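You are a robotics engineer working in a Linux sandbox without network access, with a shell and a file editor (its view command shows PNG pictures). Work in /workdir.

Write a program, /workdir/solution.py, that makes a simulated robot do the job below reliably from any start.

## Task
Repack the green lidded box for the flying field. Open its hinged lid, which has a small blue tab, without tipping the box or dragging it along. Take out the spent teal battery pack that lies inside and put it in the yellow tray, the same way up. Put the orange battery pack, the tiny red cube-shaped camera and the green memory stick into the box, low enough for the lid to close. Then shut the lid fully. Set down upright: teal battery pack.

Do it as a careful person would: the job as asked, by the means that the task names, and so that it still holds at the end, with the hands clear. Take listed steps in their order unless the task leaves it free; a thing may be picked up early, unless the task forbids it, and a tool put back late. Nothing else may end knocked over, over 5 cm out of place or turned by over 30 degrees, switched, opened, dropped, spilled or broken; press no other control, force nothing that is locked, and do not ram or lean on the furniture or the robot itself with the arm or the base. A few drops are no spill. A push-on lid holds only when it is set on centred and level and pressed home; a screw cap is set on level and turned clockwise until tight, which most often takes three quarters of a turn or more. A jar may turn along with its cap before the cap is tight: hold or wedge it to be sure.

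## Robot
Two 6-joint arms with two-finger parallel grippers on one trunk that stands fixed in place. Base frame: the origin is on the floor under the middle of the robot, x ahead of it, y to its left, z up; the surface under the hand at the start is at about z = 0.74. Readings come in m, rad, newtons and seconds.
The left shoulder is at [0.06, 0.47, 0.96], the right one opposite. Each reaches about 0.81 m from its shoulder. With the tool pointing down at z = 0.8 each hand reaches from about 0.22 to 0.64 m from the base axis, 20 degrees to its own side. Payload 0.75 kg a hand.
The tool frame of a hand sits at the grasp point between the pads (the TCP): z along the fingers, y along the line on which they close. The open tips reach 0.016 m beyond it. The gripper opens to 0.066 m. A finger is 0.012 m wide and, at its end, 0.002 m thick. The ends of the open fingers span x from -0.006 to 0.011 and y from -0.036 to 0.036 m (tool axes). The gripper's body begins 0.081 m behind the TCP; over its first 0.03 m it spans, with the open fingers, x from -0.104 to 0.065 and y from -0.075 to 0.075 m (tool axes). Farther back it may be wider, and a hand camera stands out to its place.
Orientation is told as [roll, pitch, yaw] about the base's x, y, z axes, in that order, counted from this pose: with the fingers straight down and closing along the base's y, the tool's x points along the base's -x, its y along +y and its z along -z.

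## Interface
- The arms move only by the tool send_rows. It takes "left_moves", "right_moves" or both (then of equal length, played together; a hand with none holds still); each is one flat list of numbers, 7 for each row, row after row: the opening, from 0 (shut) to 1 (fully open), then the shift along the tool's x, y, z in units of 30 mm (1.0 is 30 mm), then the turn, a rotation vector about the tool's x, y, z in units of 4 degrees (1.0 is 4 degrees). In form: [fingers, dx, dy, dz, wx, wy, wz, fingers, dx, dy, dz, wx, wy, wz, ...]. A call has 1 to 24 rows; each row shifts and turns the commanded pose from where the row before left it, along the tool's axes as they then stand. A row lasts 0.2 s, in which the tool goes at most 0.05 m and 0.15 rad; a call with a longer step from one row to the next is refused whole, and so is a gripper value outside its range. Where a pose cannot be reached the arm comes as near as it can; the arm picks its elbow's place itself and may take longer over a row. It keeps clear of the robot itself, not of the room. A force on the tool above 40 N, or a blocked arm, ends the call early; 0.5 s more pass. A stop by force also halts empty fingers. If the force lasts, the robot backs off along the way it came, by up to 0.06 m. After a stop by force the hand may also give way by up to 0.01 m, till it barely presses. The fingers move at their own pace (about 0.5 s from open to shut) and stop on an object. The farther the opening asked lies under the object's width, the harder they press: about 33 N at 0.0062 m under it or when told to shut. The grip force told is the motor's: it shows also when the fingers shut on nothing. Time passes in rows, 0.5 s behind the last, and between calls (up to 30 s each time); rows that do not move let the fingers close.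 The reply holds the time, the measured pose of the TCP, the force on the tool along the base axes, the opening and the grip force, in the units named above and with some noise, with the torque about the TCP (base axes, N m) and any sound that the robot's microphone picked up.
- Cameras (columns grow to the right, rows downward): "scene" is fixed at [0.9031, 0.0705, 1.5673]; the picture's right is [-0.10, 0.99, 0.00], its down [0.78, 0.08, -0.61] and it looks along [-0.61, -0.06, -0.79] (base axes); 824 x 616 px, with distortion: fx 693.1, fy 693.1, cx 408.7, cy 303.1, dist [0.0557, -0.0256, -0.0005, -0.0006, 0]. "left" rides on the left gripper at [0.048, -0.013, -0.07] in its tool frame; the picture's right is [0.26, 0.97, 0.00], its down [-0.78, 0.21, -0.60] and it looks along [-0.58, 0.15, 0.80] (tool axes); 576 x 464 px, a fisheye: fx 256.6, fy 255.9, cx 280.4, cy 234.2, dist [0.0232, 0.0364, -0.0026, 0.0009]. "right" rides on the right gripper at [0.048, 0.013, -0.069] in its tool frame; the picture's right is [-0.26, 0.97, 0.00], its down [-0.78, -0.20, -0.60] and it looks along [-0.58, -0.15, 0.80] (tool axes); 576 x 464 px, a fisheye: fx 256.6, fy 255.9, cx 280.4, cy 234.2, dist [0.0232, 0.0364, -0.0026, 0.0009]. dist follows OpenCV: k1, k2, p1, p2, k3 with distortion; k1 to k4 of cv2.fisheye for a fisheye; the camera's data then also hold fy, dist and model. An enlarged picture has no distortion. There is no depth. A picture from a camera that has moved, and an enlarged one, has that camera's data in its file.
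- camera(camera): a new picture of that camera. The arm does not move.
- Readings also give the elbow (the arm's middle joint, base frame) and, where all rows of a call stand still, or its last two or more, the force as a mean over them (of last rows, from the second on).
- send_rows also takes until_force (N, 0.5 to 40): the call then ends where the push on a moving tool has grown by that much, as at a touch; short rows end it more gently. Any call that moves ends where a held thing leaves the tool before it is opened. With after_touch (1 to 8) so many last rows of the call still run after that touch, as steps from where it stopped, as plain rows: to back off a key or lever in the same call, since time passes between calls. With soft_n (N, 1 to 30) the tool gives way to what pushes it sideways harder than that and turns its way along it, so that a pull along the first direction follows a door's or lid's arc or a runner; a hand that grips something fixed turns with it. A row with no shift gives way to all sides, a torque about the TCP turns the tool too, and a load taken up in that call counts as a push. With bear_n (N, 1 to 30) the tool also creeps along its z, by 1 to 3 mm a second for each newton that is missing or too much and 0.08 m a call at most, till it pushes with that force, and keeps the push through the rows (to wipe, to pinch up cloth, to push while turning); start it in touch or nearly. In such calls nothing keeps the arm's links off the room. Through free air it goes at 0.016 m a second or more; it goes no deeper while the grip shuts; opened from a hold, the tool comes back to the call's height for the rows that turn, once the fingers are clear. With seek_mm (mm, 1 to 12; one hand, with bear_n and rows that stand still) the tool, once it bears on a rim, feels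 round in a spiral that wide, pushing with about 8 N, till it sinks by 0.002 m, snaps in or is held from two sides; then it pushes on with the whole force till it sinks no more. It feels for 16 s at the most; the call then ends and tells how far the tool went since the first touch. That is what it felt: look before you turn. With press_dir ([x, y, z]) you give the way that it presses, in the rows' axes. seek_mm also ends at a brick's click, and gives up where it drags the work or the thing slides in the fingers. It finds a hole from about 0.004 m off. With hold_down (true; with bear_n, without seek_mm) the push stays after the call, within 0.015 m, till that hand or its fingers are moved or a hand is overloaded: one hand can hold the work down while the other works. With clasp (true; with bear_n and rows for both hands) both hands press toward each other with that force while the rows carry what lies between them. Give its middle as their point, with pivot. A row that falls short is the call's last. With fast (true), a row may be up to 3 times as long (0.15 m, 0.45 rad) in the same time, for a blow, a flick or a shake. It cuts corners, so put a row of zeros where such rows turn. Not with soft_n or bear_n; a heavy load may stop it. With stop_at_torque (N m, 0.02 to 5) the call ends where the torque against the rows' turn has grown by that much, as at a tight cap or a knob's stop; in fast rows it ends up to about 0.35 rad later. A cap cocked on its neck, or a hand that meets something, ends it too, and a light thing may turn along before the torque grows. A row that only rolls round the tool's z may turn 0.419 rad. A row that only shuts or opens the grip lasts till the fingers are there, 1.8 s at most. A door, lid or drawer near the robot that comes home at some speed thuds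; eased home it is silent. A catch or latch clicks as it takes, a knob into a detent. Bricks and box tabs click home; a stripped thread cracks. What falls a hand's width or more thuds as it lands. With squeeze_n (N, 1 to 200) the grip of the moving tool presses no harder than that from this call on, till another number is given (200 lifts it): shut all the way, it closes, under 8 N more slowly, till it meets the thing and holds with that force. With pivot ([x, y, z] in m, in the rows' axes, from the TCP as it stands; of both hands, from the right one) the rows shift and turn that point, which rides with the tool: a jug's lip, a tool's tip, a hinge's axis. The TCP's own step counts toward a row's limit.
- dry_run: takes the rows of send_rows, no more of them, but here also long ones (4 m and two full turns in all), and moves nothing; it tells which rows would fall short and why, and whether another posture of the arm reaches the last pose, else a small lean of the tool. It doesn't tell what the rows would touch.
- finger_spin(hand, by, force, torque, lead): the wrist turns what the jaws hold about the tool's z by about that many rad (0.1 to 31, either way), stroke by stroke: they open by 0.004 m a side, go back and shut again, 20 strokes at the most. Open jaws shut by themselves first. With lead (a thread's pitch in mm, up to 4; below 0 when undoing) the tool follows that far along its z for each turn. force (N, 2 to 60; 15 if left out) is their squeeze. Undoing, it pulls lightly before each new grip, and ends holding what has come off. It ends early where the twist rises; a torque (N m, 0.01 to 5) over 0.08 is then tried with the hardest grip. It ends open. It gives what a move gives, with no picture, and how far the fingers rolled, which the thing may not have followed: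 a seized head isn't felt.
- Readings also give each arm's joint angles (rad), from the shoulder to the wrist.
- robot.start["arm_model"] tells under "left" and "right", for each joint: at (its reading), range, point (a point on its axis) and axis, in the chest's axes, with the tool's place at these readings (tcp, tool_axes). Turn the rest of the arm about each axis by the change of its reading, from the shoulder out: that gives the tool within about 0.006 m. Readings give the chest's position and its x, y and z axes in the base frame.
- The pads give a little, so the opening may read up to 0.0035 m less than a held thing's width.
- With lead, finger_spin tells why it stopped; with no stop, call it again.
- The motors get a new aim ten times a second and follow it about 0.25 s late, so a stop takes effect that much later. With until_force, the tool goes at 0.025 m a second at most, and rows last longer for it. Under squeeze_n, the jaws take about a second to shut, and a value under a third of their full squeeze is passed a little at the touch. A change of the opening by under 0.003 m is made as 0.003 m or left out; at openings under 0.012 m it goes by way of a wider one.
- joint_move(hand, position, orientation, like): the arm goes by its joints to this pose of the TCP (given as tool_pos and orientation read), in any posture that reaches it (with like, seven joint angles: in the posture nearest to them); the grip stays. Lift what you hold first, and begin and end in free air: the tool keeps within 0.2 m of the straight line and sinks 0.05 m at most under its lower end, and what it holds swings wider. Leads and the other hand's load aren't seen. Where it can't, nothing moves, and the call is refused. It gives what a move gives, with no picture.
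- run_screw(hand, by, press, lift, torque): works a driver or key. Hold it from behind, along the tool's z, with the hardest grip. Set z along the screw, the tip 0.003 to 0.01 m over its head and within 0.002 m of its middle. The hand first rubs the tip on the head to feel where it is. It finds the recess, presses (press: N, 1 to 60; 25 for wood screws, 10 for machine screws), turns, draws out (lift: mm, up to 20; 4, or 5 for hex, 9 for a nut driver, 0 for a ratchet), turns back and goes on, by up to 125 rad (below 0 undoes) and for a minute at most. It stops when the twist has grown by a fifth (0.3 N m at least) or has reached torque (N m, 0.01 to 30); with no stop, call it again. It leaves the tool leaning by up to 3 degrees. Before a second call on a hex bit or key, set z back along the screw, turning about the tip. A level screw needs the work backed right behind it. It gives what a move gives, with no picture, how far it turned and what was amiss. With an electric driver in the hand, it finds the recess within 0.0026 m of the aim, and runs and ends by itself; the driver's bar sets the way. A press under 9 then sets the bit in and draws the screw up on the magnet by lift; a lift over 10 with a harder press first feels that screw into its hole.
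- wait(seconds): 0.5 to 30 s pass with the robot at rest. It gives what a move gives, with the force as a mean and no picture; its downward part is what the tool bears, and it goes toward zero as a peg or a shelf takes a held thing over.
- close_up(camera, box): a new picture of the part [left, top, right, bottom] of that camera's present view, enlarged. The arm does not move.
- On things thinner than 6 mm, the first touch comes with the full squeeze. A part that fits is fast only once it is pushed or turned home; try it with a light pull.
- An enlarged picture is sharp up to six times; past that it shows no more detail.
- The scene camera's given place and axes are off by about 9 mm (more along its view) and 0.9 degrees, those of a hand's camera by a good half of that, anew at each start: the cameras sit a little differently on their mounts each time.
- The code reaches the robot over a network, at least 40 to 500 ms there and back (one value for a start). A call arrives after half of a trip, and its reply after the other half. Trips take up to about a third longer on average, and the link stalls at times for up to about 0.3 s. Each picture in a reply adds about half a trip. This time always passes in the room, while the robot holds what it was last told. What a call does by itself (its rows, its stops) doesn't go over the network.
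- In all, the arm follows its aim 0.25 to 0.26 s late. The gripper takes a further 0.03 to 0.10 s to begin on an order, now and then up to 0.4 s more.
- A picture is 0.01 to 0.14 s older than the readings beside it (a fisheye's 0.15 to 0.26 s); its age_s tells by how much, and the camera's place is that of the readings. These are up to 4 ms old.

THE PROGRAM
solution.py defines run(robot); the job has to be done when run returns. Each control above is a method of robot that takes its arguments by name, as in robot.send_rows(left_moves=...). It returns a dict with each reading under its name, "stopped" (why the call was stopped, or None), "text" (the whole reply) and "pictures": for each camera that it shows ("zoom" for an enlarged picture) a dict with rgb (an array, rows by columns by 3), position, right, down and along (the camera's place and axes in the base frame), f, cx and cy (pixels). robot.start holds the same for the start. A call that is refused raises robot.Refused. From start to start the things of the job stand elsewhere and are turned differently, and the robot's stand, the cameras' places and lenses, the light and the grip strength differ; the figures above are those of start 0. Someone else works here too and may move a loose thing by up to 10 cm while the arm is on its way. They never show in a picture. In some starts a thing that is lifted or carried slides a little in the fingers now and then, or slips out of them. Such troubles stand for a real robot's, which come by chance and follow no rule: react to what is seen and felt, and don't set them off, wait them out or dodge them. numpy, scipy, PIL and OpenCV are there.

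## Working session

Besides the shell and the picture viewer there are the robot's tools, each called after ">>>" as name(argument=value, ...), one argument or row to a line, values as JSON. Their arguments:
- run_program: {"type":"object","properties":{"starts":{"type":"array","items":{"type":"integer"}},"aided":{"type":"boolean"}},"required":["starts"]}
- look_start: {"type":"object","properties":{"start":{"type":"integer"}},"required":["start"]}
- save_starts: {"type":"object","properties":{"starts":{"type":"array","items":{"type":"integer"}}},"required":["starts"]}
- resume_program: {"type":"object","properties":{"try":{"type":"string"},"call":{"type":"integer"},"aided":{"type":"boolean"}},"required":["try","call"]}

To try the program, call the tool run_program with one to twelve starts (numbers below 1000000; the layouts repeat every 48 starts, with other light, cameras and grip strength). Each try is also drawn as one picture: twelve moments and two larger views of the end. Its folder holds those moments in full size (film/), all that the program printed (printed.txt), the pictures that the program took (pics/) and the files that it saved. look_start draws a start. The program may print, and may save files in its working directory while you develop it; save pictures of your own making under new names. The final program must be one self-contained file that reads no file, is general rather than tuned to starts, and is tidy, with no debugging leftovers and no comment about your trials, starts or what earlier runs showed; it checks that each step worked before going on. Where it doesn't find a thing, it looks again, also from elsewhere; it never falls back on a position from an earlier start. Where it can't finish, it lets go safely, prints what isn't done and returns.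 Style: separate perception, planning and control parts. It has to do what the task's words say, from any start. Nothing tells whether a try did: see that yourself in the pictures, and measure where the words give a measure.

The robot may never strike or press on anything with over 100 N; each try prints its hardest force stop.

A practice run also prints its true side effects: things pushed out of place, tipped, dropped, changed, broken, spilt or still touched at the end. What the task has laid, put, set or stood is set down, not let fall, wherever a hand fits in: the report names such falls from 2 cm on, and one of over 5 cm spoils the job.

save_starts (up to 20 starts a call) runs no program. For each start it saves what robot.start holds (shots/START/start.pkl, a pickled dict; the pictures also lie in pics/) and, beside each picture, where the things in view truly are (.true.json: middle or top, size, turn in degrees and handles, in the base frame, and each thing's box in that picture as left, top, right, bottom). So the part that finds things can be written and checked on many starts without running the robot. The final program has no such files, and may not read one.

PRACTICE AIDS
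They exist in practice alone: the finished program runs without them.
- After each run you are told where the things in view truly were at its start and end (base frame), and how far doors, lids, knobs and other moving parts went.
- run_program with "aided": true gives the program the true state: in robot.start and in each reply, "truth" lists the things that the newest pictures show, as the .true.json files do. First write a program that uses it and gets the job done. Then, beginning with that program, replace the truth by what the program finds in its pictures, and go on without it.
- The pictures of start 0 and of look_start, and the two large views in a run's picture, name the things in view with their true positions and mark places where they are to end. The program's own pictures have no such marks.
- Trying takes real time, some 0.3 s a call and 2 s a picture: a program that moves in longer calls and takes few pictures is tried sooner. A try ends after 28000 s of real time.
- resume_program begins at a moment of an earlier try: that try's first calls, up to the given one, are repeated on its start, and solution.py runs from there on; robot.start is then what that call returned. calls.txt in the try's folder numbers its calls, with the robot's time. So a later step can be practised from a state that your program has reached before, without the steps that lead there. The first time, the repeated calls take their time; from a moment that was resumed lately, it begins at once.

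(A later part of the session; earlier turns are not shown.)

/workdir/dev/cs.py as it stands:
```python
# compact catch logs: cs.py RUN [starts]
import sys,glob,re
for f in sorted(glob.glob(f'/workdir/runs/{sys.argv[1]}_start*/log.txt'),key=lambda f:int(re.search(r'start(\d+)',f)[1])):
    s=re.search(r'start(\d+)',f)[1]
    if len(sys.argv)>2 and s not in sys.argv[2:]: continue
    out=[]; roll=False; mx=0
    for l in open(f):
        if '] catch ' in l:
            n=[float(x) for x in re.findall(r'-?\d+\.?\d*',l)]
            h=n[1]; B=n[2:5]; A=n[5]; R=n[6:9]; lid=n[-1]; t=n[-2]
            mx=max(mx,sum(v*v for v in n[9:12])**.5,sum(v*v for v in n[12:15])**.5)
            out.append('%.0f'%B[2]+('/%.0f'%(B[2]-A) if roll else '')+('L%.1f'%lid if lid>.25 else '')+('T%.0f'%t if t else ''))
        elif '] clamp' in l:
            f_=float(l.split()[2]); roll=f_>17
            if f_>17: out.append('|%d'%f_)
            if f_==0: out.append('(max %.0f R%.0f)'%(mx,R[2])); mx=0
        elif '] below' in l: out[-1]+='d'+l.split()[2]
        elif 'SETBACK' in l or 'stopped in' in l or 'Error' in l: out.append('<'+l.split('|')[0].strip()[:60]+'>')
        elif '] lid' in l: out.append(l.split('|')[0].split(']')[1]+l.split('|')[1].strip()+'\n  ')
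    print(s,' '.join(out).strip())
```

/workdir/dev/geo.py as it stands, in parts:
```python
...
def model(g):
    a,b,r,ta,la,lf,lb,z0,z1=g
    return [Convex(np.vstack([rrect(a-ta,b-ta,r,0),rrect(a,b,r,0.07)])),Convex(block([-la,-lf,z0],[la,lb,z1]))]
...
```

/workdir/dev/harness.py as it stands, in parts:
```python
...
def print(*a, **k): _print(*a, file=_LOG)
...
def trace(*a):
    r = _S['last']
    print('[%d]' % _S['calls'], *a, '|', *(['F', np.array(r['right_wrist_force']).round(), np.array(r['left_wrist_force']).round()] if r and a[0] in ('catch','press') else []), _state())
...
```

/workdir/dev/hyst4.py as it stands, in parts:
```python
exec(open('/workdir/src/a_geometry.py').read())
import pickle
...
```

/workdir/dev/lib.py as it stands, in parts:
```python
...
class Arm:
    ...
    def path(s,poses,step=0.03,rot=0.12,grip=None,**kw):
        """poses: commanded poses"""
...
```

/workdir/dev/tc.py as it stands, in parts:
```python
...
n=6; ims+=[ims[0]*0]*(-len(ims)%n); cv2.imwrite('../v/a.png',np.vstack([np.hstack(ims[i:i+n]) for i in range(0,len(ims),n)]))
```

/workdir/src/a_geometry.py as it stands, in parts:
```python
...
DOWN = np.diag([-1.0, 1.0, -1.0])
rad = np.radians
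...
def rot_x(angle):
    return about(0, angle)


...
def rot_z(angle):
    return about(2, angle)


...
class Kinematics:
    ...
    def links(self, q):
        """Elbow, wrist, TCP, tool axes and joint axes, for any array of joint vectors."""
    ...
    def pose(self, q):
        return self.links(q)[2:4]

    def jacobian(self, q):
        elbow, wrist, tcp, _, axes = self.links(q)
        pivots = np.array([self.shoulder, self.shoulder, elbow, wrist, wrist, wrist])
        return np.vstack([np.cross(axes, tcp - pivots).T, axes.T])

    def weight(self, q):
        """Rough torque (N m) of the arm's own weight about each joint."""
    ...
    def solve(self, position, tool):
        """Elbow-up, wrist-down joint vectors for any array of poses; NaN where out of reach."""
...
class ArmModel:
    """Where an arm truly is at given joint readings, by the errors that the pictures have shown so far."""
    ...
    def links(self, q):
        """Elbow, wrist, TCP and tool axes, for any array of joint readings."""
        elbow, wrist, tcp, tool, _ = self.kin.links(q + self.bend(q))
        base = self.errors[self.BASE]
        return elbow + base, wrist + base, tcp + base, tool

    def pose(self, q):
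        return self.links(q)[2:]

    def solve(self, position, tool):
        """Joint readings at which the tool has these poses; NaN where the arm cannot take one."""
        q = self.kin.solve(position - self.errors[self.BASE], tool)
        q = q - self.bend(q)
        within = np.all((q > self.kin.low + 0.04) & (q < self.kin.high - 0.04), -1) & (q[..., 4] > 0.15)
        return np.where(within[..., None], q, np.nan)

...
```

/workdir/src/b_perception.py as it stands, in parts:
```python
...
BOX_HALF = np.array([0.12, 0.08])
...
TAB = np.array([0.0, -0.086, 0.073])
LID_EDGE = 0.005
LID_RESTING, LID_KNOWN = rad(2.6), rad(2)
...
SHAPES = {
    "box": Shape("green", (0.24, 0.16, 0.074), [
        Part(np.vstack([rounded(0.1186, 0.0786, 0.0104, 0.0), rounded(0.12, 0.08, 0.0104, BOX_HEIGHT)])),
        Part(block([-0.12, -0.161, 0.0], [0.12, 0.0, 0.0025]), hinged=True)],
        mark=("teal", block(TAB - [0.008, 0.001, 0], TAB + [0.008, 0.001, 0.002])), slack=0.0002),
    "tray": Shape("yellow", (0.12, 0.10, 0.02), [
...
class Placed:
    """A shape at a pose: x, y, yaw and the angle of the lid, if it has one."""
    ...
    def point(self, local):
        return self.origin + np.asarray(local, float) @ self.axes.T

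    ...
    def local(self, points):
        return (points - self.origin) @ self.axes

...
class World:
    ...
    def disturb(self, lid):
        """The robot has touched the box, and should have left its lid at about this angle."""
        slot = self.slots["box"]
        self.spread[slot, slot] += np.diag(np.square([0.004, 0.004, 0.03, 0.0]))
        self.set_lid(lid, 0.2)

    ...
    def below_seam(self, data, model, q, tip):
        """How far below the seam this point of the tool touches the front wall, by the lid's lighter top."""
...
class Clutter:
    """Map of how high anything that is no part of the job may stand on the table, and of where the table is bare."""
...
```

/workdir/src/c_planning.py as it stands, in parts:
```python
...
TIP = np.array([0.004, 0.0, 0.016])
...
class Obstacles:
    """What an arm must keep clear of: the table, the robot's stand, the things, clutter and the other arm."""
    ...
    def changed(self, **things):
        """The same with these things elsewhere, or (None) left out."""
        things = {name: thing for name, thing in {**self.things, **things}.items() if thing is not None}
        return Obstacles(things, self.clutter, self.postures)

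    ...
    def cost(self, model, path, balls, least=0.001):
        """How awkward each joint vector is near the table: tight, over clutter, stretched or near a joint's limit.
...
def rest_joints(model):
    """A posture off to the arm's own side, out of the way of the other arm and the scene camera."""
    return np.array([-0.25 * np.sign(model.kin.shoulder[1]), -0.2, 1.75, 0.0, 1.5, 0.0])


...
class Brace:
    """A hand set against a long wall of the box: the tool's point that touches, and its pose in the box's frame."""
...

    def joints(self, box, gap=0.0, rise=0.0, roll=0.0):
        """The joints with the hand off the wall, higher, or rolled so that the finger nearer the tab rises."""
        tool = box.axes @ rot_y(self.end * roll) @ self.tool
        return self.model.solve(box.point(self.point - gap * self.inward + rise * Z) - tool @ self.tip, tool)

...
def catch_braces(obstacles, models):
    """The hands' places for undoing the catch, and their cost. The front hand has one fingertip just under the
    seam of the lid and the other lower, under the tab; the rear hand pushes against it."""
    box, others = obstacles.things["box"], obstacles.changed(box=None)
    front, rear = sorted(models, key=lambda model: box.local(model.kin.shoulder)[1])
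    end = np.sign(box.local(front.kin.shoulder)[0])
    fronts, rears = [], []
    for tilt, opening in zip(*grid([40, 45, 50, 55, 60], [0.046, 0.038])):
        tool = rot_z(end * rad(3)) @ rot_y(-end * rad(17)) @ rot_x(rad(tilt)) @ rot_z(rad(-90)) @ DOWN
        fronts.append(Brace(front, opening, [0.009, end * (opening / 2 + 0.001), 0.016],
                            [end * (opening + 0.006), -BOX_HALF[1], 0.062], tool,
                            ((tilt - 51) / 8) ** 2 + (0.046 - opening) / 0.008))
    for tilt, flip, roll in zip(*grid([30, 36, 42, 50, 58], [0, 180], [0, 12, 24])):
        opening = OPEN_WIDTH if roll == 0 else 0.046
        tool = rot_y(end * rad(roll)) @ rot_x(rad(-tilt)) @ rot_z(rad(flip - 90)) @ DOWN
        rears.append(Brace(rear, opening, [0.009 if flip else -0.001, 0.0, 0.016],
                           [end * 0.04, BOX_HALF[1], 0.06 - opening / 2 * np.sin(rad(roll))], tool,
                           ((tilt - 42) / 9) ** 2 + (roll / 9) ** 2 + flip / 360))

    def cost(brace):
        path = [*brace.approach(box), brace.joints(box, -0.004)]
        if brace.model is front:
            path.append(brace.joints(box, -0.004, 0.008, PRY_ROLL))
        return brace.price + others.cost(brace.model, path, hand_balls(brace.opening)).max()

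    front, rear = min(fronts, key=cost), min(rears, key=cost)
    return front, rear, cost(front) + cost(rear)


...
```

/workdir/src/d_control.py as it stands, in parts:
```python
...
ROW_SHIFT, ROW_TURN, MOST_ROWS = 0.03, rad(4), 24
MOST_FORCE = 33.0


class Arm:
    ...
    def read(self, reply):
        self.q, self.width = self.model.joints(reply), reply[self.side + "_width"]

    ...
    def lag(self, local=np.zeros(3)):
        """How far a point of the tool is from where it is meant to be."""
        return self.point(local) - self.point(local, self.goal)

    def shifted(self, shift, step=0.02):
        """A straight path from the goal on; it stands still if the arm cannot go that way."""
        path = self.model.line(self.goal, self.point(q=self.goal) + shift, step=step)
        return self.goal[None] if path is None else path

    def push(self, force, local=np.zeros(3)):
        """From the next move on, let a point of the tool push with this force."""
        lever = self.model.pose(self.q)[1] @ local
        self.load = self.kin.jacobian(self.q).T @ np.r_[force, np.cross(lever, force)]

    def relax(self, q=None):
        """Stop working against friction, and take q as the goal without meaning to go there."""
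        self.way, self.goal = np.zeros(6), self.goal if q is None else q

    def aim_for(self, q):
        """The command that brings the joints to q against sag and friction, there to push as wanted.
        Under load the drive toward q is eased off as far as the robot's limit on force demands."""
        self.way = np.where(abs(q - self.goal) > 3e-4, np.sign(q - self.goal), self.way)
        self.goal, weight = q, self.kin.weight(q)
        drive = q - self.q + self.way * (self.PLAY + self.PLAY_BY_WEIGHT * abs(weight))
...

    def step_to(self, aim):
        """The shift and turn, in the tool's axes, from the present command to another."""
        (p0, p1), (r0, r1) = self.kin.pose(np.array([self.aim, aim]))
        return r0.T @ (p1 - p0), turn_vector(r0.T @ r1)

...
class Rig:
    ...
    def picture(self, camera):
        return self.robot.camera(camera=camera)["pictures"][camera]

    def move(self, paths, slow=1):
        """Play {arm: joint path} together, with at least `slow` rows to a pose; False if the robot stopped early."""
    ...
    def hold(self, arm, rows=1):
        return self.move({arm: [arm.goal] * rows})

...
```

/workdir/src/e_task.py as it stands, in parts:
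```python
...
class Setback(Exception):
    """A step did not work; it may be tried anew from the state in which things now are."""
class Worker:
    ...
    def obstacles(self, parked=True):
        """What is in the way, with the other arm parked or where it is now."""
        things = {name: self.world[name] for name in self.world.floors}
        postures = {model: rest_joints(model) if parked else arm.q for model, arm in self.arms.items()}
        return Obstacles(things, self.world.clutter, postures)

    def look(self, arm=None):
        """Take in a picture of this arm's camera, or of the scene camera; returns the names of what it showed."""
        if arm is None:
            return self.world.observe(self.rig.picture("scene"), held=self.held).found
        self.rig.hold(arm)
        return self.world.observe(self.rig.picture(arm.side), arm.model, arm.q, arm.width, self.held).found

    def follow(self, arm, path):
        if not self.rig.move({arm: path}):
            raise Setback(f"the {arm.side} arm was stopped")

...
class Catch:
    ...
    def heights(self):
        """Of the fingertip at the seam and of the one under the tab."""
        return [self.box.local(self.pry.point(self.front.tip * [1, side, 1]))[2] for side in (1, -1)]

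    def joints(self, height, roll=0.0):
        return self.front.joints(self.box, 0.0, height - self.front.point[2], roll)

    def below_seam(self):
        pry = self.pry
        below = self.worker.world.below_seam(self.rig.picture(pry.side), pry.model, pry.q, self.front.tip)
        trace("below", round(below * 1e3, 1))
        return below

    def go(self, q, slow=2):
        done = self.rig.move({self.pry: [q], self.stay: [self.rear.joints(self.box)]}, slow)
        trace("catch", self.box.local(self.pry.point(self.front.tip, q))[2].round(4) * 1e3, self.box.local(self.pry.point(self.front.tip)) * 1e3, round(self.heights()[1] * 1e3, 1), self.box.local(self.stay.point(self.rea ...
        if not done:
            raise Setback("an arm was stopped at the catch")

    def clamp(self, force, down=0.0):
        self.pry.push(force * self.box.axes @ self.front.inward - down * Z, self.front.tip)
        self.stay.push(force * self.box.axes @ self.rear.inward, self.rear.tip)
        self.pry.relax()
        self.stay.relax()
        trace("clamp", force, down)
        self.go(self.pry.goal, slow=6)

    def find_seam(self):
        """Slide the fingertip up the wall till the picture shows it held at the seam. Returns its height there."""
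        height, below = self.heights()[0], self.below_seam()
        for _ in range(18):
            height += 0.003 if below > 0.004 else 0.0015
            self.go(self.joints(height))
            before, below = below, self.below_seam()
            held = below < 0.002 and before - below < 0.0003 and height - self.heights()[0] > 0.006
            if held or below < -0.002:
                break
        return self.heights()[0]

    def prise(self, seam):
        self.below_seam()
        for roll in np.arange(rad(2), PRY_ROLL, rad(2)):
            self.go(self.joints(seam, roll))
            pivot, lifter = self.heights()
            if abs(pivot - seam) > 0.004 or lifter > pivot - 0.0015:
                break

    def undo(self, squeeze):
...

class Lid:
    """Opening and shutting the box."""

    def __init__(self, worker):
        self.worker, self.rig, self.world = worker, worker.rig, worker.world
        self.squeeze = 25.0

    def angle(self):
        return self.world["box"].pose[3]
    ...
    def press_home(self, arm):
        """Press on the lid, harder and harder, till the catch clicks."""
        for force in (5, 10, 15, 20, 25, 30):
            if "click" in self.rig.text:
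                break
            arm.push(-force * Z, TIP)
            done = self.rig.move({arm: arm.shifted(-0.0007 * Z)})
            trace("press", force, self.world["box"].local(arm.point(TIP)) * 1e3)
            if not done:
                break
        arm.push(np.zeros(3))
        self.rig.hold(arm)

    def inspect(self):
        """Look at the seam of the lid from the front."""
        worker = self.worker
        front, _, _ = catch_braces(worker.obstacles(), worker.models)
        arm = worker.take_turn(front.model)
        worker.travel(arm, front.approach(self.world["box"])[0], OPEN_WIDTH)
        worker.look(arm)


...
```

>>> run_program(
  starts=[1,2,6,8,17,25,28,37,16,39],
  aided=true,
)

```text
start 1: the program ran to its end; ended at 116 s after 79 calls; force stops 0; side effects: none; picture: runs/034_start1/film.png
truly, at the start (base frame, m): battery safe lid middle [0.46, 0.087, 0.813], turned to -0.0 degrees (shut 0.0, open 115.0); yellow reject tray middle [0.386, -0.188, 0.75], turned 122.0 degrees; battery pack middle [0.288, 0.023, 0.759], turned -96.0 degrees; battery safe middle [0.46, 0.088, 0.775], turned 0.0 degrees; mini camera middle [0.286, 0.145, 0.749], turned -13.0 degrees; memory stick middle [0.241, 0.275, 0.744], turned 145.0 degrees; capacitor middle [0.279, 0.332, 0.751], turned 45.0 degrees; paper cup middle [0.401, 0.395, 0.786], turned 133.0 degrees
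truly, at the end (base frame, m): battery safe lid middle [0.464, 0.087, 0.817], turned to 2.6 degrees (shut 0.0, open 115.0); yellow reject tray middle [0.386, -0.188, 0.75], turned 122.0 degrees; battery pack middle [0.288, 0.023, 0.759], turned -96.0 degrees; battery safe middle [0.464, 0.087, 0.775], turned 0.0 degrees; mini camera middle [0.286, 0.145, 0.749], turned -13.0 degrees; memory stick middle [0.241, 0.275, 0.744], turned 145.0 degrees; capacitor middle [0.279, 0.332, 0.751], turned 45.0 degrees; paper cup middle [0.401, 0.395, 0.786], turned 133.0 degrees; wire reel middle [0.668, 0.266, 0.753], turned -49.0 degrees; half-built quadcopter middle [0.563, 0.484, 0.758], turned 63.0 degrees; speed controller middle [0.444, 0.618, 0.743], turned 31.0 degrees
truly, parts that move: battery safe lid turns from 0 (shut) to 115 (open) degrees: -0 at the start, -0 to 6 on the way, 2.6 at the end

start 2: the program ran to its end; ended at 173 s after 162 calls; force stops 0; side effects: none; picture: runs/034_start2/film.png
truly, at the start (base frame, m): battery safe lid middle [0.51, 0.01, 0.813], turned to -0.0 degrees (shut 0.0, open 115.0); yellow reject tray middle [0.327, -0.278, 0.75], turned -40.0 degrees; battery pack middle [0.344, -0.017, 0.759], turned 84.0 degrees; battery safe middle [0.51, 0.011, 0.775], turned 0.0 degrees; mini camera middle [0.287, 0.193, 0.749], turned 115.0 degrees; memory stick middle [0.302, 0.078, 0.744], turned -24.0 degrees; capacitor middle [0.329, 0.232, 0.751], turned 45.0 degrees; paper cup middle [0.451, 0.295, 0.786], turned 133.0 degrees; capacitor middle [0.387, 0.353, 0.751], turned 96.0 degrees
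truly, at the end (base frame, m): battery safe lid middle [0.509, 0.009, 0.813], turned to -0.0 degrees (shut 0.0, open 115.0); yellow reject tray middle [0.327, -0.278, 0.75], turned -40.0 degrees; battery pack middle [0.344, -0.017, 0.759], turned 84.0 degrees; battery safe middle [0.509, 0.01, 0.775], turned -2.0 degrees; mini camera middle [0.287, 0.193, 0.749], turned 115.0 degrees; memory stick middle [0.302, 0.078, 0.744], turned -24.0 degrees; paper cup middle [0.451, 0.295, 0.786], turned 133.0 degrees; capacitor middle [0.329, 0.232, 0.751], turned 45.0 degrees; wire reel middle [0.718, 0.189, 0.753], turned -49.0 degrees; capacitor middle [0.387, 0.353, 0.751], turned 96.0 degrees; half-built quadcopter middle [0.613, 0.384, 0.758], turned 63.0 degrees; speed controller middle [0.494, 0.518, 0.743], turned 31.0 degrees
truly, parts that move: battery safe lid turns from 0 (shut) to 115 (open) degrees: -0 at the start, -0 to -0 on the way, -0 at the end

start 6: the program ran to its end; ended at 109 s after 96 calls; force stops 0; side effects: none; picture: runs/034_start6/film.png
truly, at the start (base frame, m): battery safe lid middle [0.495, -0.001, 0.813], turned to -0.0 degrees (shut 0.0, open 115.0); yellow reject tray middle [0.342, -0.204, 0.75], turned 154.0 degrees; battery pack middle [0.28, -0.07, 0.759], turned 92.0 degrees; battery safe middle [0.495, 0.0, 0.775], turned 0.0 degrees; mini camera middle [0.344, 0.134, 0.749], turned -88.0 degrees; memory stick middle [0.33, -0.014, 0.744], turned 92.0 degrees; capacitor middle [0.279, 0.332, 0.751], turned 45.0 degrees; paper cup middle [0.401, 0.395, 0.786], turned 133.0 degrees
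truly, at the end (base frame, m): battery safe lid middle [0.495, -0.007, 0.817], turned to 2.6 degrees (shut 0.0, open 115.0); yellow reject tray middle [0.342, -0.204, 0.75], turned 154.0 degrees; battery pack middle [0.28, -0.07, 0.759], turned 92.0 degrees; battery safe middle [0.495, -0.007, 0.775], turned 1.0 degrees; mini camera middle [0.344, 0.134, 0.749], turned -88.0 degrees; memory stick middle [0.33, -0.014, 0.744], turned 92.0 degrees; wire reel middle [0.703, 0.179, 0.753], turned -49.0 degrees; capacitor middle [0.279, 0.332, 0.751], turned 45.0 degrees; paper cup middle [0.401, 0.395, 0.786], turned 133.0 degrees; half-built quadcopter middle [0.563, 0.484, 0.758], turned 63.0 degrees
truly, parts that move: battery safe lid turns from 0 (shut) to 115 (open) degrees: -0 at the start, -0 to 4.2 on the way, 2.6 at the end

start 8: the program ran to its end; ended at 191 s after 152 calls; force stops 0; side effects: none; picture: runs/034_start8/film.png
truly, at the start (base frame, m): battery safe lid middle [0.543, -0.051, 0.813], turned to -0.0 degrees (shut 0.0, open 115.0); yellow reject tray middle [0.495, -0.272, 0.75], turned -108.0 degrees; battery pack middle [0.336, -0.097, 0.759], turned -51.0 degrees; battery safe middle [0.543, -0.05, 0.775], turned 0.0 degrees; mini camera middle [0.325, 0.044, 0.749], turned -21.0 degrees; memory stick middle [0.251, 0.02, 0.744], turned -55.0 degrees; capacitor middle [0.279, 0.282, 0.751], turned 45.0 degrees; paper cup middle [0.401, 0.345, 0.786], turned 133.0 degrees
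truly, at the end (base frame, m): battery safe lid middle [0.542, -0.049, 0.817], turned to 2.6 degrees (shut 0.0, open 115.0); yellow reject tray middle [0.495, -0.272, 0.75], turned -108.0 degrees; battery pack middle [0.336, -0.097, 0.759], turned -51.0 degrees; battery safe middle [0.542, -0.049, 0.775], turned -1.0 degrees; mini camera middle [0.325, 0.044, 0.749], turned -21.0 degrees; memory stick middle [0.251, 0.02, 0.744], turned -55.0 degrees; wire reel middle [0.751, 0.129, 0.753], turned -49.0 degrees; paper cup middle [0.401, 0.345, 0.786], turned 133.0 degrees; capacitor middle [0.279, 0.282, 0.751], turned 45.0 degrees; half-built quadcopter middle [0.563, 0.434, 0.758], turned 63.0 degrees; capacitor middle [0.337, 0.403, 0.751], turned 96.0 degrees
truly, parts that move: battery safe lid turns from 0 (shut) to 115 (open) degrees: -0 at the start, -0 to 3.4 on the way, 2.6 at the end

start 17: the program ran to its end; ended at 171 s after 166 calls; force stops 1, the hardest at 40 N; side effects: battery safe is still touched; picture: runs/034_start17/film.png
truly, at the start (base frame, m): battery safe lid middle [0.606, -0.051, 0.813], turned to -0.0 degrees (shut 0.0, open 115.0); yellow reject tray middle [0.325, -0.197, 0.75], turned -101.0 degrees; battery pack middle [0.482, -0.185, 0.759], turned -74.0 degrees; battery safe middle [0.606, -0.05, 0.775], turned 0.0 degrees; mini camera middle [0.326, -0.02, 0.749], turned -72.0 degrees; memory stick middle [0.41, 0.048, 0.744], turned -144.0 degrees; power lead middle [0.339, 0.612, 0.744], turned -82.0 degrees; speed controller middle [0.444, 0.568, 0.743], turned 31.0 degrees; power lead middle [0.584, 0.65, 0.744], turned -26.0 degrees; capacitor middle [0.337, 0.403, 0.751], turned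 96.0 degrees; paper cup middle [0.401, 0.345, 0.786], turned 133.0 degrees
truly, at the end (base frame, m): battery safe lid middle [0.606, -0.059, 0.813], turned to -0.0 degrees (shut 0.0, open 115.0); yellow reject tray middle [0.325, -0.197, 0.75], turned -101.0 degrees; battery pack middle [0.482, -0.185, 0.759], turned -74.0 degrees; battery safe middle [0.606, -0.059, 0.775], turned -2.0 degrees; mini camera middle [0.326, -0.02, 0.749], turned -72.0 degrees; memory stick middle [0.41, 0.048, 0.744], turned -144.0 degrees; wire reel middle [0.814, 0.129, 0.753], turned -49.0 degrees; paper cup middle [0.401, 0.345, 0.786], turned 133.0 degrees; capacitor middle [0.279, 0.282, 0.751], turned 45.0 degrees; half-built quadcopter middle [0.563, 0.434, 0.758], turned 63.0 degrees; capacitor middle [0.337, 0.403, 0.751], turned 96.0 degrees
truly, parts that move: battery safe lid turns from 0 (shut) to 115 (open) degrees: -0 at the start, -0 to -0 on the way, -0 at the end

start 25: the program ran to its end; ended at 152 s after 101 calls; force stops 1, the hardest at 40 N; side effects: none; picture: runs/034_start25/film.png
truly, at the start (base frame, m): battery safe lid middle [0.596, -0.051, 0.813], turned to -0.0 degrees (shut 0.0, open 115.0); yellow reject tray middle [0.539, -0.274, 0.75], turned 159.0 degrees; battery pack middle [0.443, -0.15, 0.759], turned 93.0 degrees; battery safe middle [0.596, -0.05, 0.775], turned 0.0 degrees; mini camera middle [0.282, 0.137, 0.749], turned -161.0 degrees; memory stick middle [0.294, -0.07, 0.744], turned 20.0 degrees; capacitor middle [0.279, 0.282, 0.751], turned 45.0 degrees; paper cup middle [0.401, 0.345, 0.786], turned 133.0 degrees
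truly, at the end (base frame, m): battery safe lid middle [0.604, -0.051, 0.813], turned to -0.0 degrees (shut 0.0, open 115.0); yellow reject tray middle [0.539, -0.274, 0.75], turned 159.0 degrees; battery pack middle [0.443, -0.15, 0.759], turned 93.0 degrees; battery safe middle [0.604, -0.05, 0.775], turned -1.0 degrees; mini camera middle [0.282, 0.137, 0.749], turned -161.0 degrees; memory stick middle [0.294, -0.07, 0.744], turned 20.0 degrees; paper cup middle [0.401, 0.345, 0.786], turned 133.0 degrees; capacitor middle [0.279, 0.282, 0.751], turned 45.0 degrees; half-built quadcopter middle [0.563, 0.434, 0.758], turned 63.0 degrees; capacitor middle [0.337, 0.403, 0.751], turned 96.0 degrees
truly, parts that move: battery safe lid turns from 0 (shut) to 115 (open) degrees: -0 at the start, -0 to 0.1 on the way, -0 at the end
  r = _umath_linalg.det(a, signature=signature)
~~^^^^^^^^^^^^^^^^^^^^^^^^
    raise LinAlgError("SVD did not converge")
numpy.linalg.LinAlgError: SVD did not converge

start 28: the program ran to its end; ended at 137 s after 107 calls; force stops 2, the hardest at 40 N; side effects: battery safe lid is still touched; picture: runs/034_start28/film.png
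truly, at the start (base frame, m): battery safe lid middle [0.593, -0.101, 0.813], turned to -0.0 degrees (shut 0.0, open 115.0); yellow reject tray middle [0.528, -0.304, 0.75], turned 152.0 degrees; battery pack middle [0.3, -0.068, 0.759], turned -165.0 degrees; battery safe middle [0.593, -0.1, 0.775], turned 0.0 degrees; mini camera middle [0.284, 0.098, 0.749], turned -72.0 degrees; memory stick middle [0.301, 0.014, 0.744], turned 158.0 degrees; capacitor middle [0.229, 0.232, 0.751], turned 45.0 degrees; paper cup middle [0.351, 0.295, 0.786], turned 133.0 degrees; capacitor middle [0.287, 0.353, 0.751], turned 96.0 degrees
truly, at the end (base frame, m): battery safe lid middle [0.592, -0.105, 0.813], turned to -0.0 degrees (shut 0.0, open 115.0); yellow reject tray middle [0.528, -0.304, 0.75], turned 152.0 degrees; battery pack middle [0.3, -0.068, 0.759], turned -165.0 degrees; battery safe middle [0.592, -0.104, 0.775], turned 0.0 degrees; mini camera middle [0.284, 0.098, 0.749], turned -72.0 degrees; memory stick middle [0.301, 0.014, 0.744], turned 158.0 degrees; paper cup middle [0.351, 0.295, 0.786], turned 133.0 degrees; half-built quadcopter middle [0.513, 0.384, 0.758], turned 63.0 degrees; capacitor middle [0.229, 0.232, 0.751], turned 45.0 degrees
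truly, parts that move: battery safe lid turns from 0 (shut) to 115 (open) degrees: -0 at the start, -0 to 0.1 on the way, -0 at the end

start 37: the program ran to its end; ended at 173 s after 134 calls; force stops 1, the hardest at 40 N; side effects: battery safe is still touched; picture: runs/034_start37/film.png
truly, at the start (base frame, m): battery safe lid middle [0.603, -0.051, 0.813], turned to -0.0 degrees (shut 0.0, open 115.0); yellow reject tray middle [0.311, -0.261, 0.75], turned 120.0 degrees; battery pack middle [0.36, -0.105, 0.759], turned -96.0 degrees; battery safe middle [0.603, -0.05, 0.775], turned 0.0 degrees; mini camera middle [0.293, 0.152, 0.749], turned 145.0 degrees; memory stick middle [0.337, 0.064, 0.744], turned -154.0 degrees; capacitor middle [0.279, 0.282, 0.751], turned 45.0 degrees; paper cup middle [0.401, 0.345, 0.786], turned 133.0 degrees
truly, at the end (base frame, m): battery safe lid middle [0.603, -0.058, 0.813], turned to -0.0 degrees (shut 0.0, open 115.0); yellow reject tray middle [0.311, -0.261, 0.75], turned 120.0 degrees; battery pack middle [0.36, -0.105, 0.759], turned -96.0 degrees; battery safe middle [0.603, -0.057, 0.775], turned 0.0 degrees; mini camera middle [0.293, 0.152, 0.749], turned 145.0 degrees; memory stick middle [0.337, 0.064, 0.744], turned -154.0 degrees; wire reel middle [0.811, 0.129, 0.753], turned -49.0 degrees; paper cup middle [0.401, 0.345, 0.786], turned 133.0 degrees; capacitor middle [0.279, 0.282, 0.751], turned 45.0 degrees; half-built quadcopter middle [0.563, 0.434, 0.758], turned 63.0 degrees; capacitor middle [0.337, 0.403, 0.751], turned 96.0 degrees
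truly, parts that move: battery safe lid turns from 0 (shut) to 115 (open) degrees: -0 at the start, -0 to -0 on the way, -0 at the end

start 16: the program ran to its end; ended at 152 s after 97 calls; force stops 0; side effects: none; picture: runs/034_start16/film.png
truly, at the start (base frame, m): battery safe lid middle [0.577, -0.051, 0.813], turned to -0.0 degrees (shut 0.0, open 115.0); yellow reject tray middle [0.522, -0.268, 0.75], turned -141.0 degrees; battery pack middle [0.36, -0.212, 0.759], turned 22.0 degrees; battery safe middle [0.577, -0.05, 0.775], turned 0.0 degrees; mini camera middle [0.341, 0.061, 0.749], turned -53.0 degrees; memory stick middle [0.299, -0.094, 0.744], turned 172.0 degrees; capacitor middle [0.279, 0.282, 0.751], turned 45.0 degrees; paper cup middle [0.401, 0.345, 0.786], turned 133.0 degrees
truly, at the end (base frame, m): battery safe lid middle [0.577, -0.051, 0.817], turned to 2.6 degrees (shut 0.0, open 115.0); battery pack middle [0.577, -0.05, 0.766], turned 0.0 degrees; yellow reject tray middle [0.522, -0.268, 0.75], turned -141.0 degrees; battery pack middle [0.36, -0.212, 0.759], turned 22.0 degrees; battery safe middle [0.577, -0.05, 0.775], turned 0.0 degrees; mini camera middle [0.341, 0.061, 0.749], turned -53.0 degrees; memory stick middle [0.299, -0.094, 0.744], turned 172.0 degrees; wire reel middle [0.785, 0.129, 0.753], turned -49.0 degrees; paper cup middle [0.401, 0.345, 0.786], turned 133.0 degrees; capacitor middle [0.279, 0.282, 0.751], turned 45.0 degrees; half-built quadcopter middle [0.563, 0.434, 0.758], turned 63.0 degrees; capacitor middle [0.337, 0.403, 0.751], turned 96.0 degrees
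truly, parts that move: battery safe lid turns from 0 (shut) to 115 (open) degrees: -0 at the start, -0 to 3.4 on the way, 2.6 at the end

start 39: the program ran to its end; ended at 212 s after 165 calls; force stops 1, the hardest at 40 N; side effects: battery safe lid is still touched; picture: runs/034_start39/film.png
truly, at the start (base frame, m): battery safe lid middle [0.51, 0.084, 0.813], turned to -0.0 degrees (shut 0.0, open 115.0); yellow reject tray middle [0.403, -0.134, 0.75], turned 75.0 degrees; battery pack middle [0.345, 0.057, 0.759], turned -95.0 degrees; battery safe middle [0.51, 0.085, 0.775], turned 0.0 degrees; mini camera middle [0.286, 0.254, 0.749], turned -4.0 degrees; memory stick middle [0.33, 0.18, 0.744], turned -136.0 degrees; capacitor middle [0.329, 0.282, 0.751], turned 45.0 degrees; paper cup middle [0.451, 0.345, 0.786], turned 133.0 degrees; capacitor middle [0.387, 0.403, 0.751], turned 96.0 degrees
truly, at the end (base frame, m): battery safe lid middle [0.492, 0.079, 0.813], turned to -0.0 degrees (shut 0.0, open 115.0); yellow reject tray middle [0.403, -0.134, 0.75], turned 75.0 degrees; battery pack middle [0.345, 0.057, 0.759], turned -95.0 degrees; battery safe middle [0.492, 0.08, 0.775], turned -2.0 degrees; mini camera middle [0.286, 0.254, 0.749], turned -4.0 degrees; memory stick middle [0.33, 0.18, 0.744], turned -136.0 degrees; paper cup middle [0.451, 0.345, 0.786], turned 133.0 degrees; capacitor middle [0.329, 0.282, 0.751], turned 45.0 degrees; capacitor middle [0.387, 0.403, 0.751], turned 96.0 degrees; wire reel middle [0.718, 0.264, 0.753], turned -49.0 degrees; half-built quadcopter middle [0.613, 0.434, 0.758], turned 63.0 degrees
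truly, parts that move: battery safe lid turns from 0 (shut) to 115 (open) degrees: -0 at the start, -0 to 0.1 on the way, -0 at the end
```

```bash
cd /workdir && python dev/cs.py 034
```

```text
1 61 60 61d11.8 60d11.8 60d12.0 61d11.8 63d10.0 66d6.5 70d4.0 72d1.0 74T1d1.0 |25 73/14d0.5 73/14L0.6 73/14L0.6 73/13L0.6 73/13L0.6 73/13L0.6 73/13L0.6 73/13L0.6 73/13L0.6 73/13L0.6 73/13L0.6 73/13L0.6 73/13L0.6 72L0.6 (max 28 R63) 73L6.0  lid 2.6 0.11 box [ 4. -1.  0.] y0 t0 lid 2.6
2 60 60 60d11.5 61d11.0 61d10.8 62d10.5 62d10.3 62d10.5 62d10.3 62d10.3 62d10.0 63d9.5 63d9.5 64d9.5 64d8.3 65d8.3 65d7.8 65d7.5 66d6.5 67d6.0 67d5.8 |25 64/14d8.0 64/13 62/13 60 (max 34 R60) 54  lid 0.0 0.11 box [ 0. -1.  0.] y-1 t0 lid -0.0
   61 61 61d10.8 61d10.5 62d10.5 62d9.5 62d9.8 62d9.5 62d9.5 63d9.5 63d9.0 63d9.0 64d8.5 64d8.5 64d8.0 64d8.0 65d7.5 65d7.3 65d7.0 66d6.5 66d6.5 |25 64/14d8.0 63/13 62/12 59 (max 27 R61) 55  lid 0.0 0.11 box [-1. -2.  0.] y-2 t0 lid -0.0
6 62 61 61d12.8 60d13.5 61d13.3 63d11.5 64d10.5 65d9.8 66d9.3 66d8.3 67d8.0 68d7.3 68d7.0 70d5.5 70d5.0 72d4.5 72d3.0 73d2.3 74d2.8 74d2.5 74T1d2.5 |25 72/14d2.8 72/13 72/12 72/12 72/11 72/11 72/10 72/10 72/10 72/10 72/10 72/10 72/10 72 (max 28 R62) 72L4.2  lid 2.6 0.11 box [ 0. -3.  0.] y1 t0 lid 2.6
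8 59 60 60d11.8 61d10.8 62d10.3 62d9.8 63d8.8 63d8.8 63d8.5 63d8.5 64d8.0 65d7.3 65d7.0 66d5.8 66d5.8 68d4.3 69d3.3 70d2.0 71d1.8 |25 70/14d2.5 69/14 68/13 66/13 64 (max 27 R63) 61  lid 0.0 0.11 box [0. 0. 0.] y-1 t0 lid -0.0
   62 62 63d11.0 63d10.8 63d10.8 64d9.5 64d9.0 65d8.8 65d8.3 66d8.5 66d8.0 67d6.8 71d4.3 72d1.3 74T1d1.5 |25 72/14d1.8 72/14 72/14 72/13 72/14 72/13 72/13 72/13 72/13 72/13 72/13 72/13 72/13 72 (max 32 R63) 68L3.4  lid 2.6 0.11 box [-1.  1.  0.] y-1 t0 lid 2.6
16 62 64 62d10.0 62d9.5 63d9.5 63d9.0 64d8.5 64d7.3 65d7.5 65d6.5 66d6.3 66d5.8 67d4.5 68d4.5 68d4.3 68d4.0 69d3.8 70d2.5 71d2.3 72T1d2.5 73T1d2.5 |25 70/14d2.8 70/14 70/14 69/14 69/14 69/13 69/13 69/13 70/13 70/13 70/13 70/13 70/13 70 (max 36 R62) 66L3.4  lid 2.6 0.11 box [0. 0. 0.] y0 t0 lid 2.6
17 60 59 59d12.8 61d11.8 61d9.8 61d10.0 61d10.0 62d10.0 62d10.3 62d10.0 62d10.0 62d10.0 62d9.3 62d9.3 63d8.8 63d8.5 63d8.5 64d8.0 64d7.5 64d7.3 65d7.0 |25 63/13d9.0 59/13 59 (max 34 R56) 51  lid 0.0 0.11 box [ 0. -4.  0.] y-1 t0 lid -0.0
   60 58 60d11.0 61d10.5 61d10.3 62d10.0 62d9.5 62d10.0 62d9.8 62d9.5 63d9.3 63d9.0 63d8.8 63d8.5 64d8.5 64d8.0 64d7.8 65d7.5 65d7.3 66d6.8 66d6.0 |25 64/14d8.3 64/14 64/14 64/13 64/13 64/13 64/13 64/13 64/13 64/13 64/13 64/13 64/13 <[165] !! stopped in row 2 (right hand): the force on the too> 64 <[166] SETBACK an arm was stopped at the catch>  lid 1.3 11.46 box [ 0. -8.  0.] y-2 t0 lid -0.0
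25 62 63 65d6.5 65d6.3 65d6.3 65d6.8 65d6.8 66d6.5 66d6.0 66d5.5 67d5.0 67d4.8 68d4.3 68d4.0 68d3.8 69d3.5 69d2.8 70d2.8 70d2.0 72d1.0 72d0.8 |25 <[75] !! stopped in row 6 (left hand): the force on the tool > 71/14 <[76] SETBACK an arm was stopped at the catch>  lid 1.3 11.46 box [ 8. -2.  0.] y0 t0 lid -0.0
   <raise LinAlgError("SVD did not converge")> <numpy.linalg.LinAlgError: SVD did not converge>
28 61 62 61d11.5 61d11.3 62d11.3 62d10.8 62d10.3 62d10.0 63d9.8 63d9.0 64d8.8 64d8.8 64d8.5 65d7.8 65d7.3 66d7.0 65d7.8 68d5.0 71d1.8 72d2.5 75T1d2.3 |25 73/14T1d1.3 <[77] !! stopped in row 2 (left hand): the force on the tool > 72/14 <[78] SETBACK an arm was stopped at the catch>  lid 1.3 11.46 box [ 0. -4.  0.] y0 t0 lid -0.0
   62/14 <[106] !! stopped in row 2 (left hand): the force on the tool> 62 <[107] SETBACK an arm was stopped at the catch>  lid 1.3 11.46 box [-1. -4.  0.] y0 t0 lid -0.0
37 60 60 61d10.8 62d9.8 63d9.0 63d8.8 64d8.0 64d8.3 64d8.0 65d7.5 65d6.8 <[57] !! stopped in row 2 (left hand): the force on the tool > 65 <[58] SETBACK an arm was stopped at the catch>  lid 1.3 11.46 box [ 0. -4.  0.] y0 t0 lid -0.0
   61 60 58d12.5 61d10.5 62d9.3 62d9.0 62d8.8 62d8.8 63d8.3 64d7.5 65d6.8 65d6.5 66d5.0 67d4.3 67d4.8 67d4.3 68d4.3 68d4.0 68d3.3 68d3.3 68d3.5 |25 65/13d6.5 64/13 64/12 60 (max 41 R60) 55  lid 0.0 0.11 box [ 0. -7.  0.] y0 t0 lid -0.0
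39 61 61 61d10.5 61d10.3 62d10.3 62d9.8 63d8.8 63d8.8 63d8.8 64d8.8 64d8.3 64d7.8 64d7.5 66d5.8 67d5.3 69d4.0 71d0.5 72d1.0 |25 71/14d1.0 71/13 71/13 71/12 71/12 71/11 71/10 71/10 71/9 71/9 71/9 71/8 71/8 71 (max 27 R62) 71  lid 0.0 0.11 box [-18.  -5.   0.] y-3 t0 lid -0.0
   60 60 61d11.8 61d11.5 61d11.3 62d10.5 62d10.3 63d9.3 64d9.0 64d8.8 64d8.5 65d8.0 65d7.3 66d6.5 66d6.3 67d5.8 68d5.3 68d5.0 69d4.5 70d3.5 71d2.5 |25 71/13d1.3 71/13 71/12 71/12 71/11 71/10 71/10 71/9 71/8 <[164] !! stopped in row 2 (right hand): the force on the too> 72/8 <[165] SETBACK an arm was stopped at the catch>  lid 1.3 11.46 box [-18.  -5.   0.] y-2 t0 lid -0.0
```

```bash
cd /workdir && python - <<'EOF'
p='src/a_geometry.py'; s=open(p).read()
s+='''
    def steer(self, q, tip, shift, roll, weights):
        """Joints at which the wrist has rolled and a point of the tool is shifted, as nearly as the weights ask.
        The shoulder and the elbow, whose friction is great, stay as they are."""
        light, change = [0, 3, 4], np.r_[np.zeros(5), roll]
        position, tool = self.pose(q)
        target = position + tool @ tip + shift
        for _ in range(4):
            (position, tool), jac = self.pose(q + change), self.kin.jacobian(q + change)[:, light]
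            slopes = weights @ (jac[:3] + np.cross(jac[3:].T, tool @ tip).T)
            miss = weights @ (target - position - tool @ tip) + slopes @ change[light]
            change[light] = np.linalg.solve(slopes.T @ slopes + 5e-4 * np.eye(3), slopes.T @ miss)
        return q + change
'''
open(p,'w').write(s)

p='src/b_perception.py'; s=open(p).read()
s=s.replace("LID_EDGE = 0.005","LID_EDGE = 0.0068")
open(p,'w').write(s)

p='src/c_planning.py'; s=open(p).read()
a=s.index('    def joints(self, box, gap'); b=s.index('    for tilt, flip, roll in zip(')
s=s[:a]+'''    def joints(self, box, gap=0.0, rise=0.0):
        """The joints with the hand off the wall, or higher."""
        tool = box.axes @ self.tool
        return self.model.solve(box.point(self.point - gap * self.inward + rise * Z) - tool @ self.tip, tool)

    def approach(self, box):
        return np.array([self.joints(box, gap, rise) for gap, rise in ((0.06, 0.06), (0.018, 0.0), (0.003, 0.0))])


PRY_OPENING, PRY_ROLL = 0.046, rad(19)


def catch_braces(obstacles, models):
    """The hands' places for undoing the catch, and their cost. The front hand has one fingertip just under the
    seam of the lid and the other lower, under the tab; the rear hand pushes against it."""
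    box, others = obstacles.things["box"], obstacles.changed(box=None)
    front, rear = sorted(models, key=lambda model: box.local(model.kin.shoulder)[1])
    end = np.sign(box.local(front.kin.shoulder)[0])
    fronts, rears = [], []
    for tilt in (40, 44, 48, 52, 56):
        tool = rot_z(end * rad(3)) @ rot_x(rad(tilt)) @ rot_z(rad(-90)) @ DOWN @ rot_z(-end * PRY_ROLL)
        fronts.append(Brace(front, PRY_OPENING, [0.009, end * (PRY_OPENING / 2 + 0.001), 0.016],
                            [end * (PRY_OPENING + 0.006), -BOX_HALF[1], 0.064], tool, ((tilt - 48) / 8) ** 2))
'''+s[b:]
s=s.replace('''        path = [*brace.approach(box), brace.joints(box, -0.004)]
        if brace.model is front:
            path.append(brace.joints(box, -0.004, 0.008, PRY_ROLL))
''','''        path = [*brace.approach(box), brace.joints(box, -0.004)]
''')
open(p,'w').write(s)

p='src/d_control.py'; s=open(p).read()
s=s.replace("MOST_FORCE = 33.0\n","")
a=s.index('    def push(self, force'); b=s.index('    def step_to(')
s=s[:a]+'''    def push(self, force, local=np.zeros(3)):
        """From the next move on, stay where the arm now is and let a point of the tool push with this force."""
        lever = self.model.pose(self.q)[1] @ local
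        self.load = self.kin.jacobian(self.q).T @ np.r_[force, np.cross(lever, force)]
        self.goal, self.way, self.trim = self.q.copy(), np.zeros(6), np.zeros(6)

    def aim_for(self, q):
        """The command that brings the joints to q against sag and friction, there to push as wanted."""
        self.way = np.where(abs(q - self.goal) > 3e-4, np.sign(q - self.goal), self.way)
        self.goal, weight = q, self.kin.weight(q)
        friction = self.way * (self.PLAY + self.PLAY_BY_WEIGHT * abs(weight))
        return q - self.SAG * weight + friction + self.load / self.STIFFNESS + self.trim

'''+s[b:]
open(p,'w').write(s)

p='src/e_task.py'; s=open(p).read()
a=s.index('    def joints(self, height, roll=0.0):'); b=s.index('class Lid:')
s=s[:a]+'''    def below_seam(self):
        pry = self.pry
        below = self.worker.world.below_seam(self.rig.picture(pry.side), pry.model, pry.q, self.front.tip)
        trace("below", round(below * 1e3, 1))
        return below

    def steered(self, q, rise=0.0, roll=0.0):
        weights = np.diag([0.25, 1, 1]) @ self.box.axes.T
        return self.pry.model.steer(q, self.front.tip, rise * Z, self.front.end * roll, weights)

    def go(self, q, slow=1):
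        done = self.rig.move({self.pry: [q], self.stay: [self.stay.goal]}, slow)
        trace("catch", self.box.local(self.pry.point(self.front.tip, q))[2].round(4) * 1e3, self.box.local(self.pry.point(self.front.tip)) * 1e3, round(self.heights()[1] * 1e3, 1), self.box.local(self.stay.point(self.rear.tip)) * 1e3, "A", self.box.local(self.pry.point(self.front.tip * [1, -1, 1]))[:2] * 1e3)
        if not done:
            raise Setback("an arm was stopped at the catch")

    def clamp(self, force, down=0.0):
        self.pry.push(force * self.box.axes @ self.front.inward - down * Z, self.front.tip)
        self.stay.push(force * self.box.axes @ self.rear.inward, self.rear.tip)
        trace("clamp", force, down)
        self.go(self.pry.goal, slow=4)

    def find_seam(self):
        """Slide the fingertip up the wall till the picture shows it held at the seam."""
        start, rise, below = self.pry.goal, 0.0, self.below_seam()
        while rise < 0.025:
            rise += 0.003 if below > 0.004 else 0.0015
            self.go(self.steered(start, rise))
            before, below = below, self.below_seam()
            if below < -0.002 or below < 0.0015 and before - below < 0.0003 and self.pry.lag(self.front.tip)[2] < -0.003:
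                break

    def prise(self):
        start, seam = self.pry.goal, self.heights()[0]
        self.below_seam()
        for roll in np.arange(rad(5), 2 * PRY_ROLL, rad(2.5)):
            self.go(self.steered(start, roll=roll))
            pivot, lifter = self.heights()
            if abs(pivot - seam) > 0.005 or lifter > pivot:
                break

    def undo(self, squeeze):
        try:
            for force in (6, 12):
                self.clamp(force)
            self.find_seam()
            self.clamp(squeeze, 4)
            self.prise()
            for share in (0.5, 0.0):
                self.clamp(share * squeeze)
        finally:
            self.worker.world.disturb(LID_RESTING / 2)
            for arm in (self.pry, self.stay):
                arm.push(np.zeros(3))
            self.rig.move({self.pry: self.pry.shifted(self.box.axes @ [0, -0.03, 0.006], 0.006),
                           self.stay: self.stay.shifted(self.box.axes @ [0, 0.003, 0])})
        self.worker.follow(self.pry, self.pry.shifted(self.box.axes @ [0, -0.04, 0.04]))
        self.worker.look(self.pry)


'''+s[b:]
a=s.index('        for force in (5, 10, 15, 20, 25, 30):'); b=s.index('    def inspect(self):')
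s=s[:a]+'''        for force in (8, 14, 20, 26, 31, 36):
            if "click" in self.rig.text:
                break
            arm.push(-force * Z, TIP)
            done = self.rig.hold(arm, 3)
            trace("press", force, self.world["box"].local(arm.point(TIP)) * 1e3)
            if not done:
                break
        arm.push(np.zeros(3))
        self.rig.hold(arm)

'''+s[b:]
open(p,'w').write(s)
p='src/d_control.py'; s=open(p).read()
s=s.replace("return self.move({arm: [arm.goal] * rows})","return self.move({arm: [arm.goal]}, rows)")
open(p,'w').write(s)
p='dev/cs.py'; s=open(p).read()
s=s.replace("n[9:12]","n[11:14]").replace("sum(v*v for v in n[12:15])","sum(v*v for v in n[14:17])")
open(p,'w').write(s)
EOF
cat dev/tc.py; cat > dev/st.py <<'EOF'
from load import *
st=pickle.load(open('/workdir/runs/034_start1/events.pkl','rb'))[0]
M=[ArmModel(st,k) for k in('left','right')]
for xy in [(0.46,0.088),(0.38,0.0),(0.51,0.01),(0.606,-0.05),(0.593,-0.1),(0.51,-0.18)]:
    box=Placed(SHAPES['box'],[*xy,0,0]); ob=Obstacles({'box':box},Clutter(),{m:rest_joints(m) for m in M})
    f,r,c=catch_braces(ob,M); q=f.joints(box); m=f.model
    P=lambda q,s:box.local(m.pose(q)[0]+m.pose(q)[1]@(f.tip*[1,s,1]))*1e3
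    W=np.diag([.25,1,1]); q1=m.steer(q,f.tip,0.007*Z,0,W); q2=m.steer(q1,f.tip,0*Z,f.end*PRY_ROLL,W)
    sp=lambda b:np.linalg.norm(b.model.links(b.joints(box))[1]-b.model.kin.shoulder).round(3)
    print(xy,round(c,1),sp(f),sp(r),'B',P(q,1),P(q1,1),P(q2,1),'A',P(q,-1),P(q1,-1),P(q2,-1),np.degrees(q2-q))
EOF
cd dev; python st.py
```

```text
from load import *
ims=[]
for s in [int(a) for a in sys.argv[1:]] or range(48):
    st=start(s); TT=allthings(s); T={t['name']:t for t in TT}; M={k:ArmModel(st,k) for k in('left','right')}; w=World(list(M.values()))
    w.observe(st['pictures']['scene'])
    for k,m in M.items(): w.observe(st['pictures'][k],m,m.joints(st),st[k+'_width'])
    print(s,int(np.degrees(wrap(w['camera'].pose[2]-rad(T['mini camera']['yaw'])))),int(np.degrees(w['box'].pose[2])),end=' | ')
    c=w.clutter; im=np.where(c.bare[...,None],200,120)*np.ones(3); h=c.heights
    im=np.where((h>0)[...,None],cv2.applyColorMap(np.clip(h/0.12*255,0,255).astype('uint8'),cv2.COLORMAP_JET),im).astype('uint8')
    im=cv2.resize(im,None,fx=1.5,fy=1.5,interpolation=cv2.INTER_NEAREST)
    for t in TT:
        if 'size' in t:
            P=np.array(t['centre'][:2])+(np.array([[1,1],[1,-1],[-1,-1],[-1,1]])*t['size'][:2]/2)@rot_z(rad(t['yaw']))[:2,:2].T
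            cv2.polylines(im,[np.rint((P-c.LOW)[:,::-1]/c.CELL*1.5).astype(np.int32)],True,(255,255,255),1)
    im=np.ascontiguousarray(im[::-1,::-1][30:,:290]); cv2.putText(im,str(s),(4,16),0,.6,(0,0,0),1); ims.append(im)
n=6; ims+=[ims[0]*0]*(-len(ims)%n); cv2.imwrite('../v/a.png',np.vstack([np.hstack(ims[i:i+n]) for i in range(0,len(ims),n)]))
(0.46, 0.088) 0.0 0.472 0.393 B [-52. -80.  64.] [-51.6 -79.9  70.8] [-52.8 -80.1  70.6] A [ -7.2 -92.8  52.4] [ -7.5 -92.8  56.8] [ -5.2 -84.8  67.3] [ -0.7   0.    0.    5.2   2.  -19. ]
(0.38, 0.0) 0.2 0.355 0.372 B [-52. -80.  64.] [-51.3 -79.9  70.8] [-52.8 -80.   70.8] A [ -7.2 -92.8  52.4] [ -6.8 -92.2  57.8] [ -5.  -84.   68.6] [ -1.    0.    0.    3.    3.4 -19. ]
(0.51, 0.01) 0.0 0.469 0.473 B [-52. -80.  64.] [-51.7 -80.   70.8] [-52.8 -80.   70.7] A [ -7.2 -92.8  52.4] [ -7.5 -92.8  57.3] [ -5.  -84.5  68.2] [ -0.7   0.    0.    4.7   1.9 -19. ]
(0.606, -0.05) 1.6 0.533 0.586 B [-52. -80.  64.] [-51.7 -80.   70.8] [-52.5 -80.   70.8] A [ -7.2 -92.8  52.4] [ -7.4 -92.8  57.6] [ -4.7 -84.3  69. ] [ -0.6   0.    0.    4.5   1.  -19. ]
(0.593, -0.1) 2.6 0.506 0.575 B [-52. -80.  64.] [-51.8 -80.   70.9] [-52.6 -80.   70.8] A [ -7.2 -92.8  52.4] [ -7.4 -92.8  57.8] [ -4.8 -84.3  69.2] [ -0.6   0.    0.    4.3   1.4 -19. ]
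(0.51, -0.18) 1.7 0.411 0.576 B [-52. -80.  64.] [-51.8 -80.   70.9] [-52.8 -80.   70.8] A [ -7.2 -92.8  52.4] [ -7.4 -92.8  58. ] [ -5.  -84.2  69.5] [ -0.7   0.    0.    3.6   2.5 -19. ]
```

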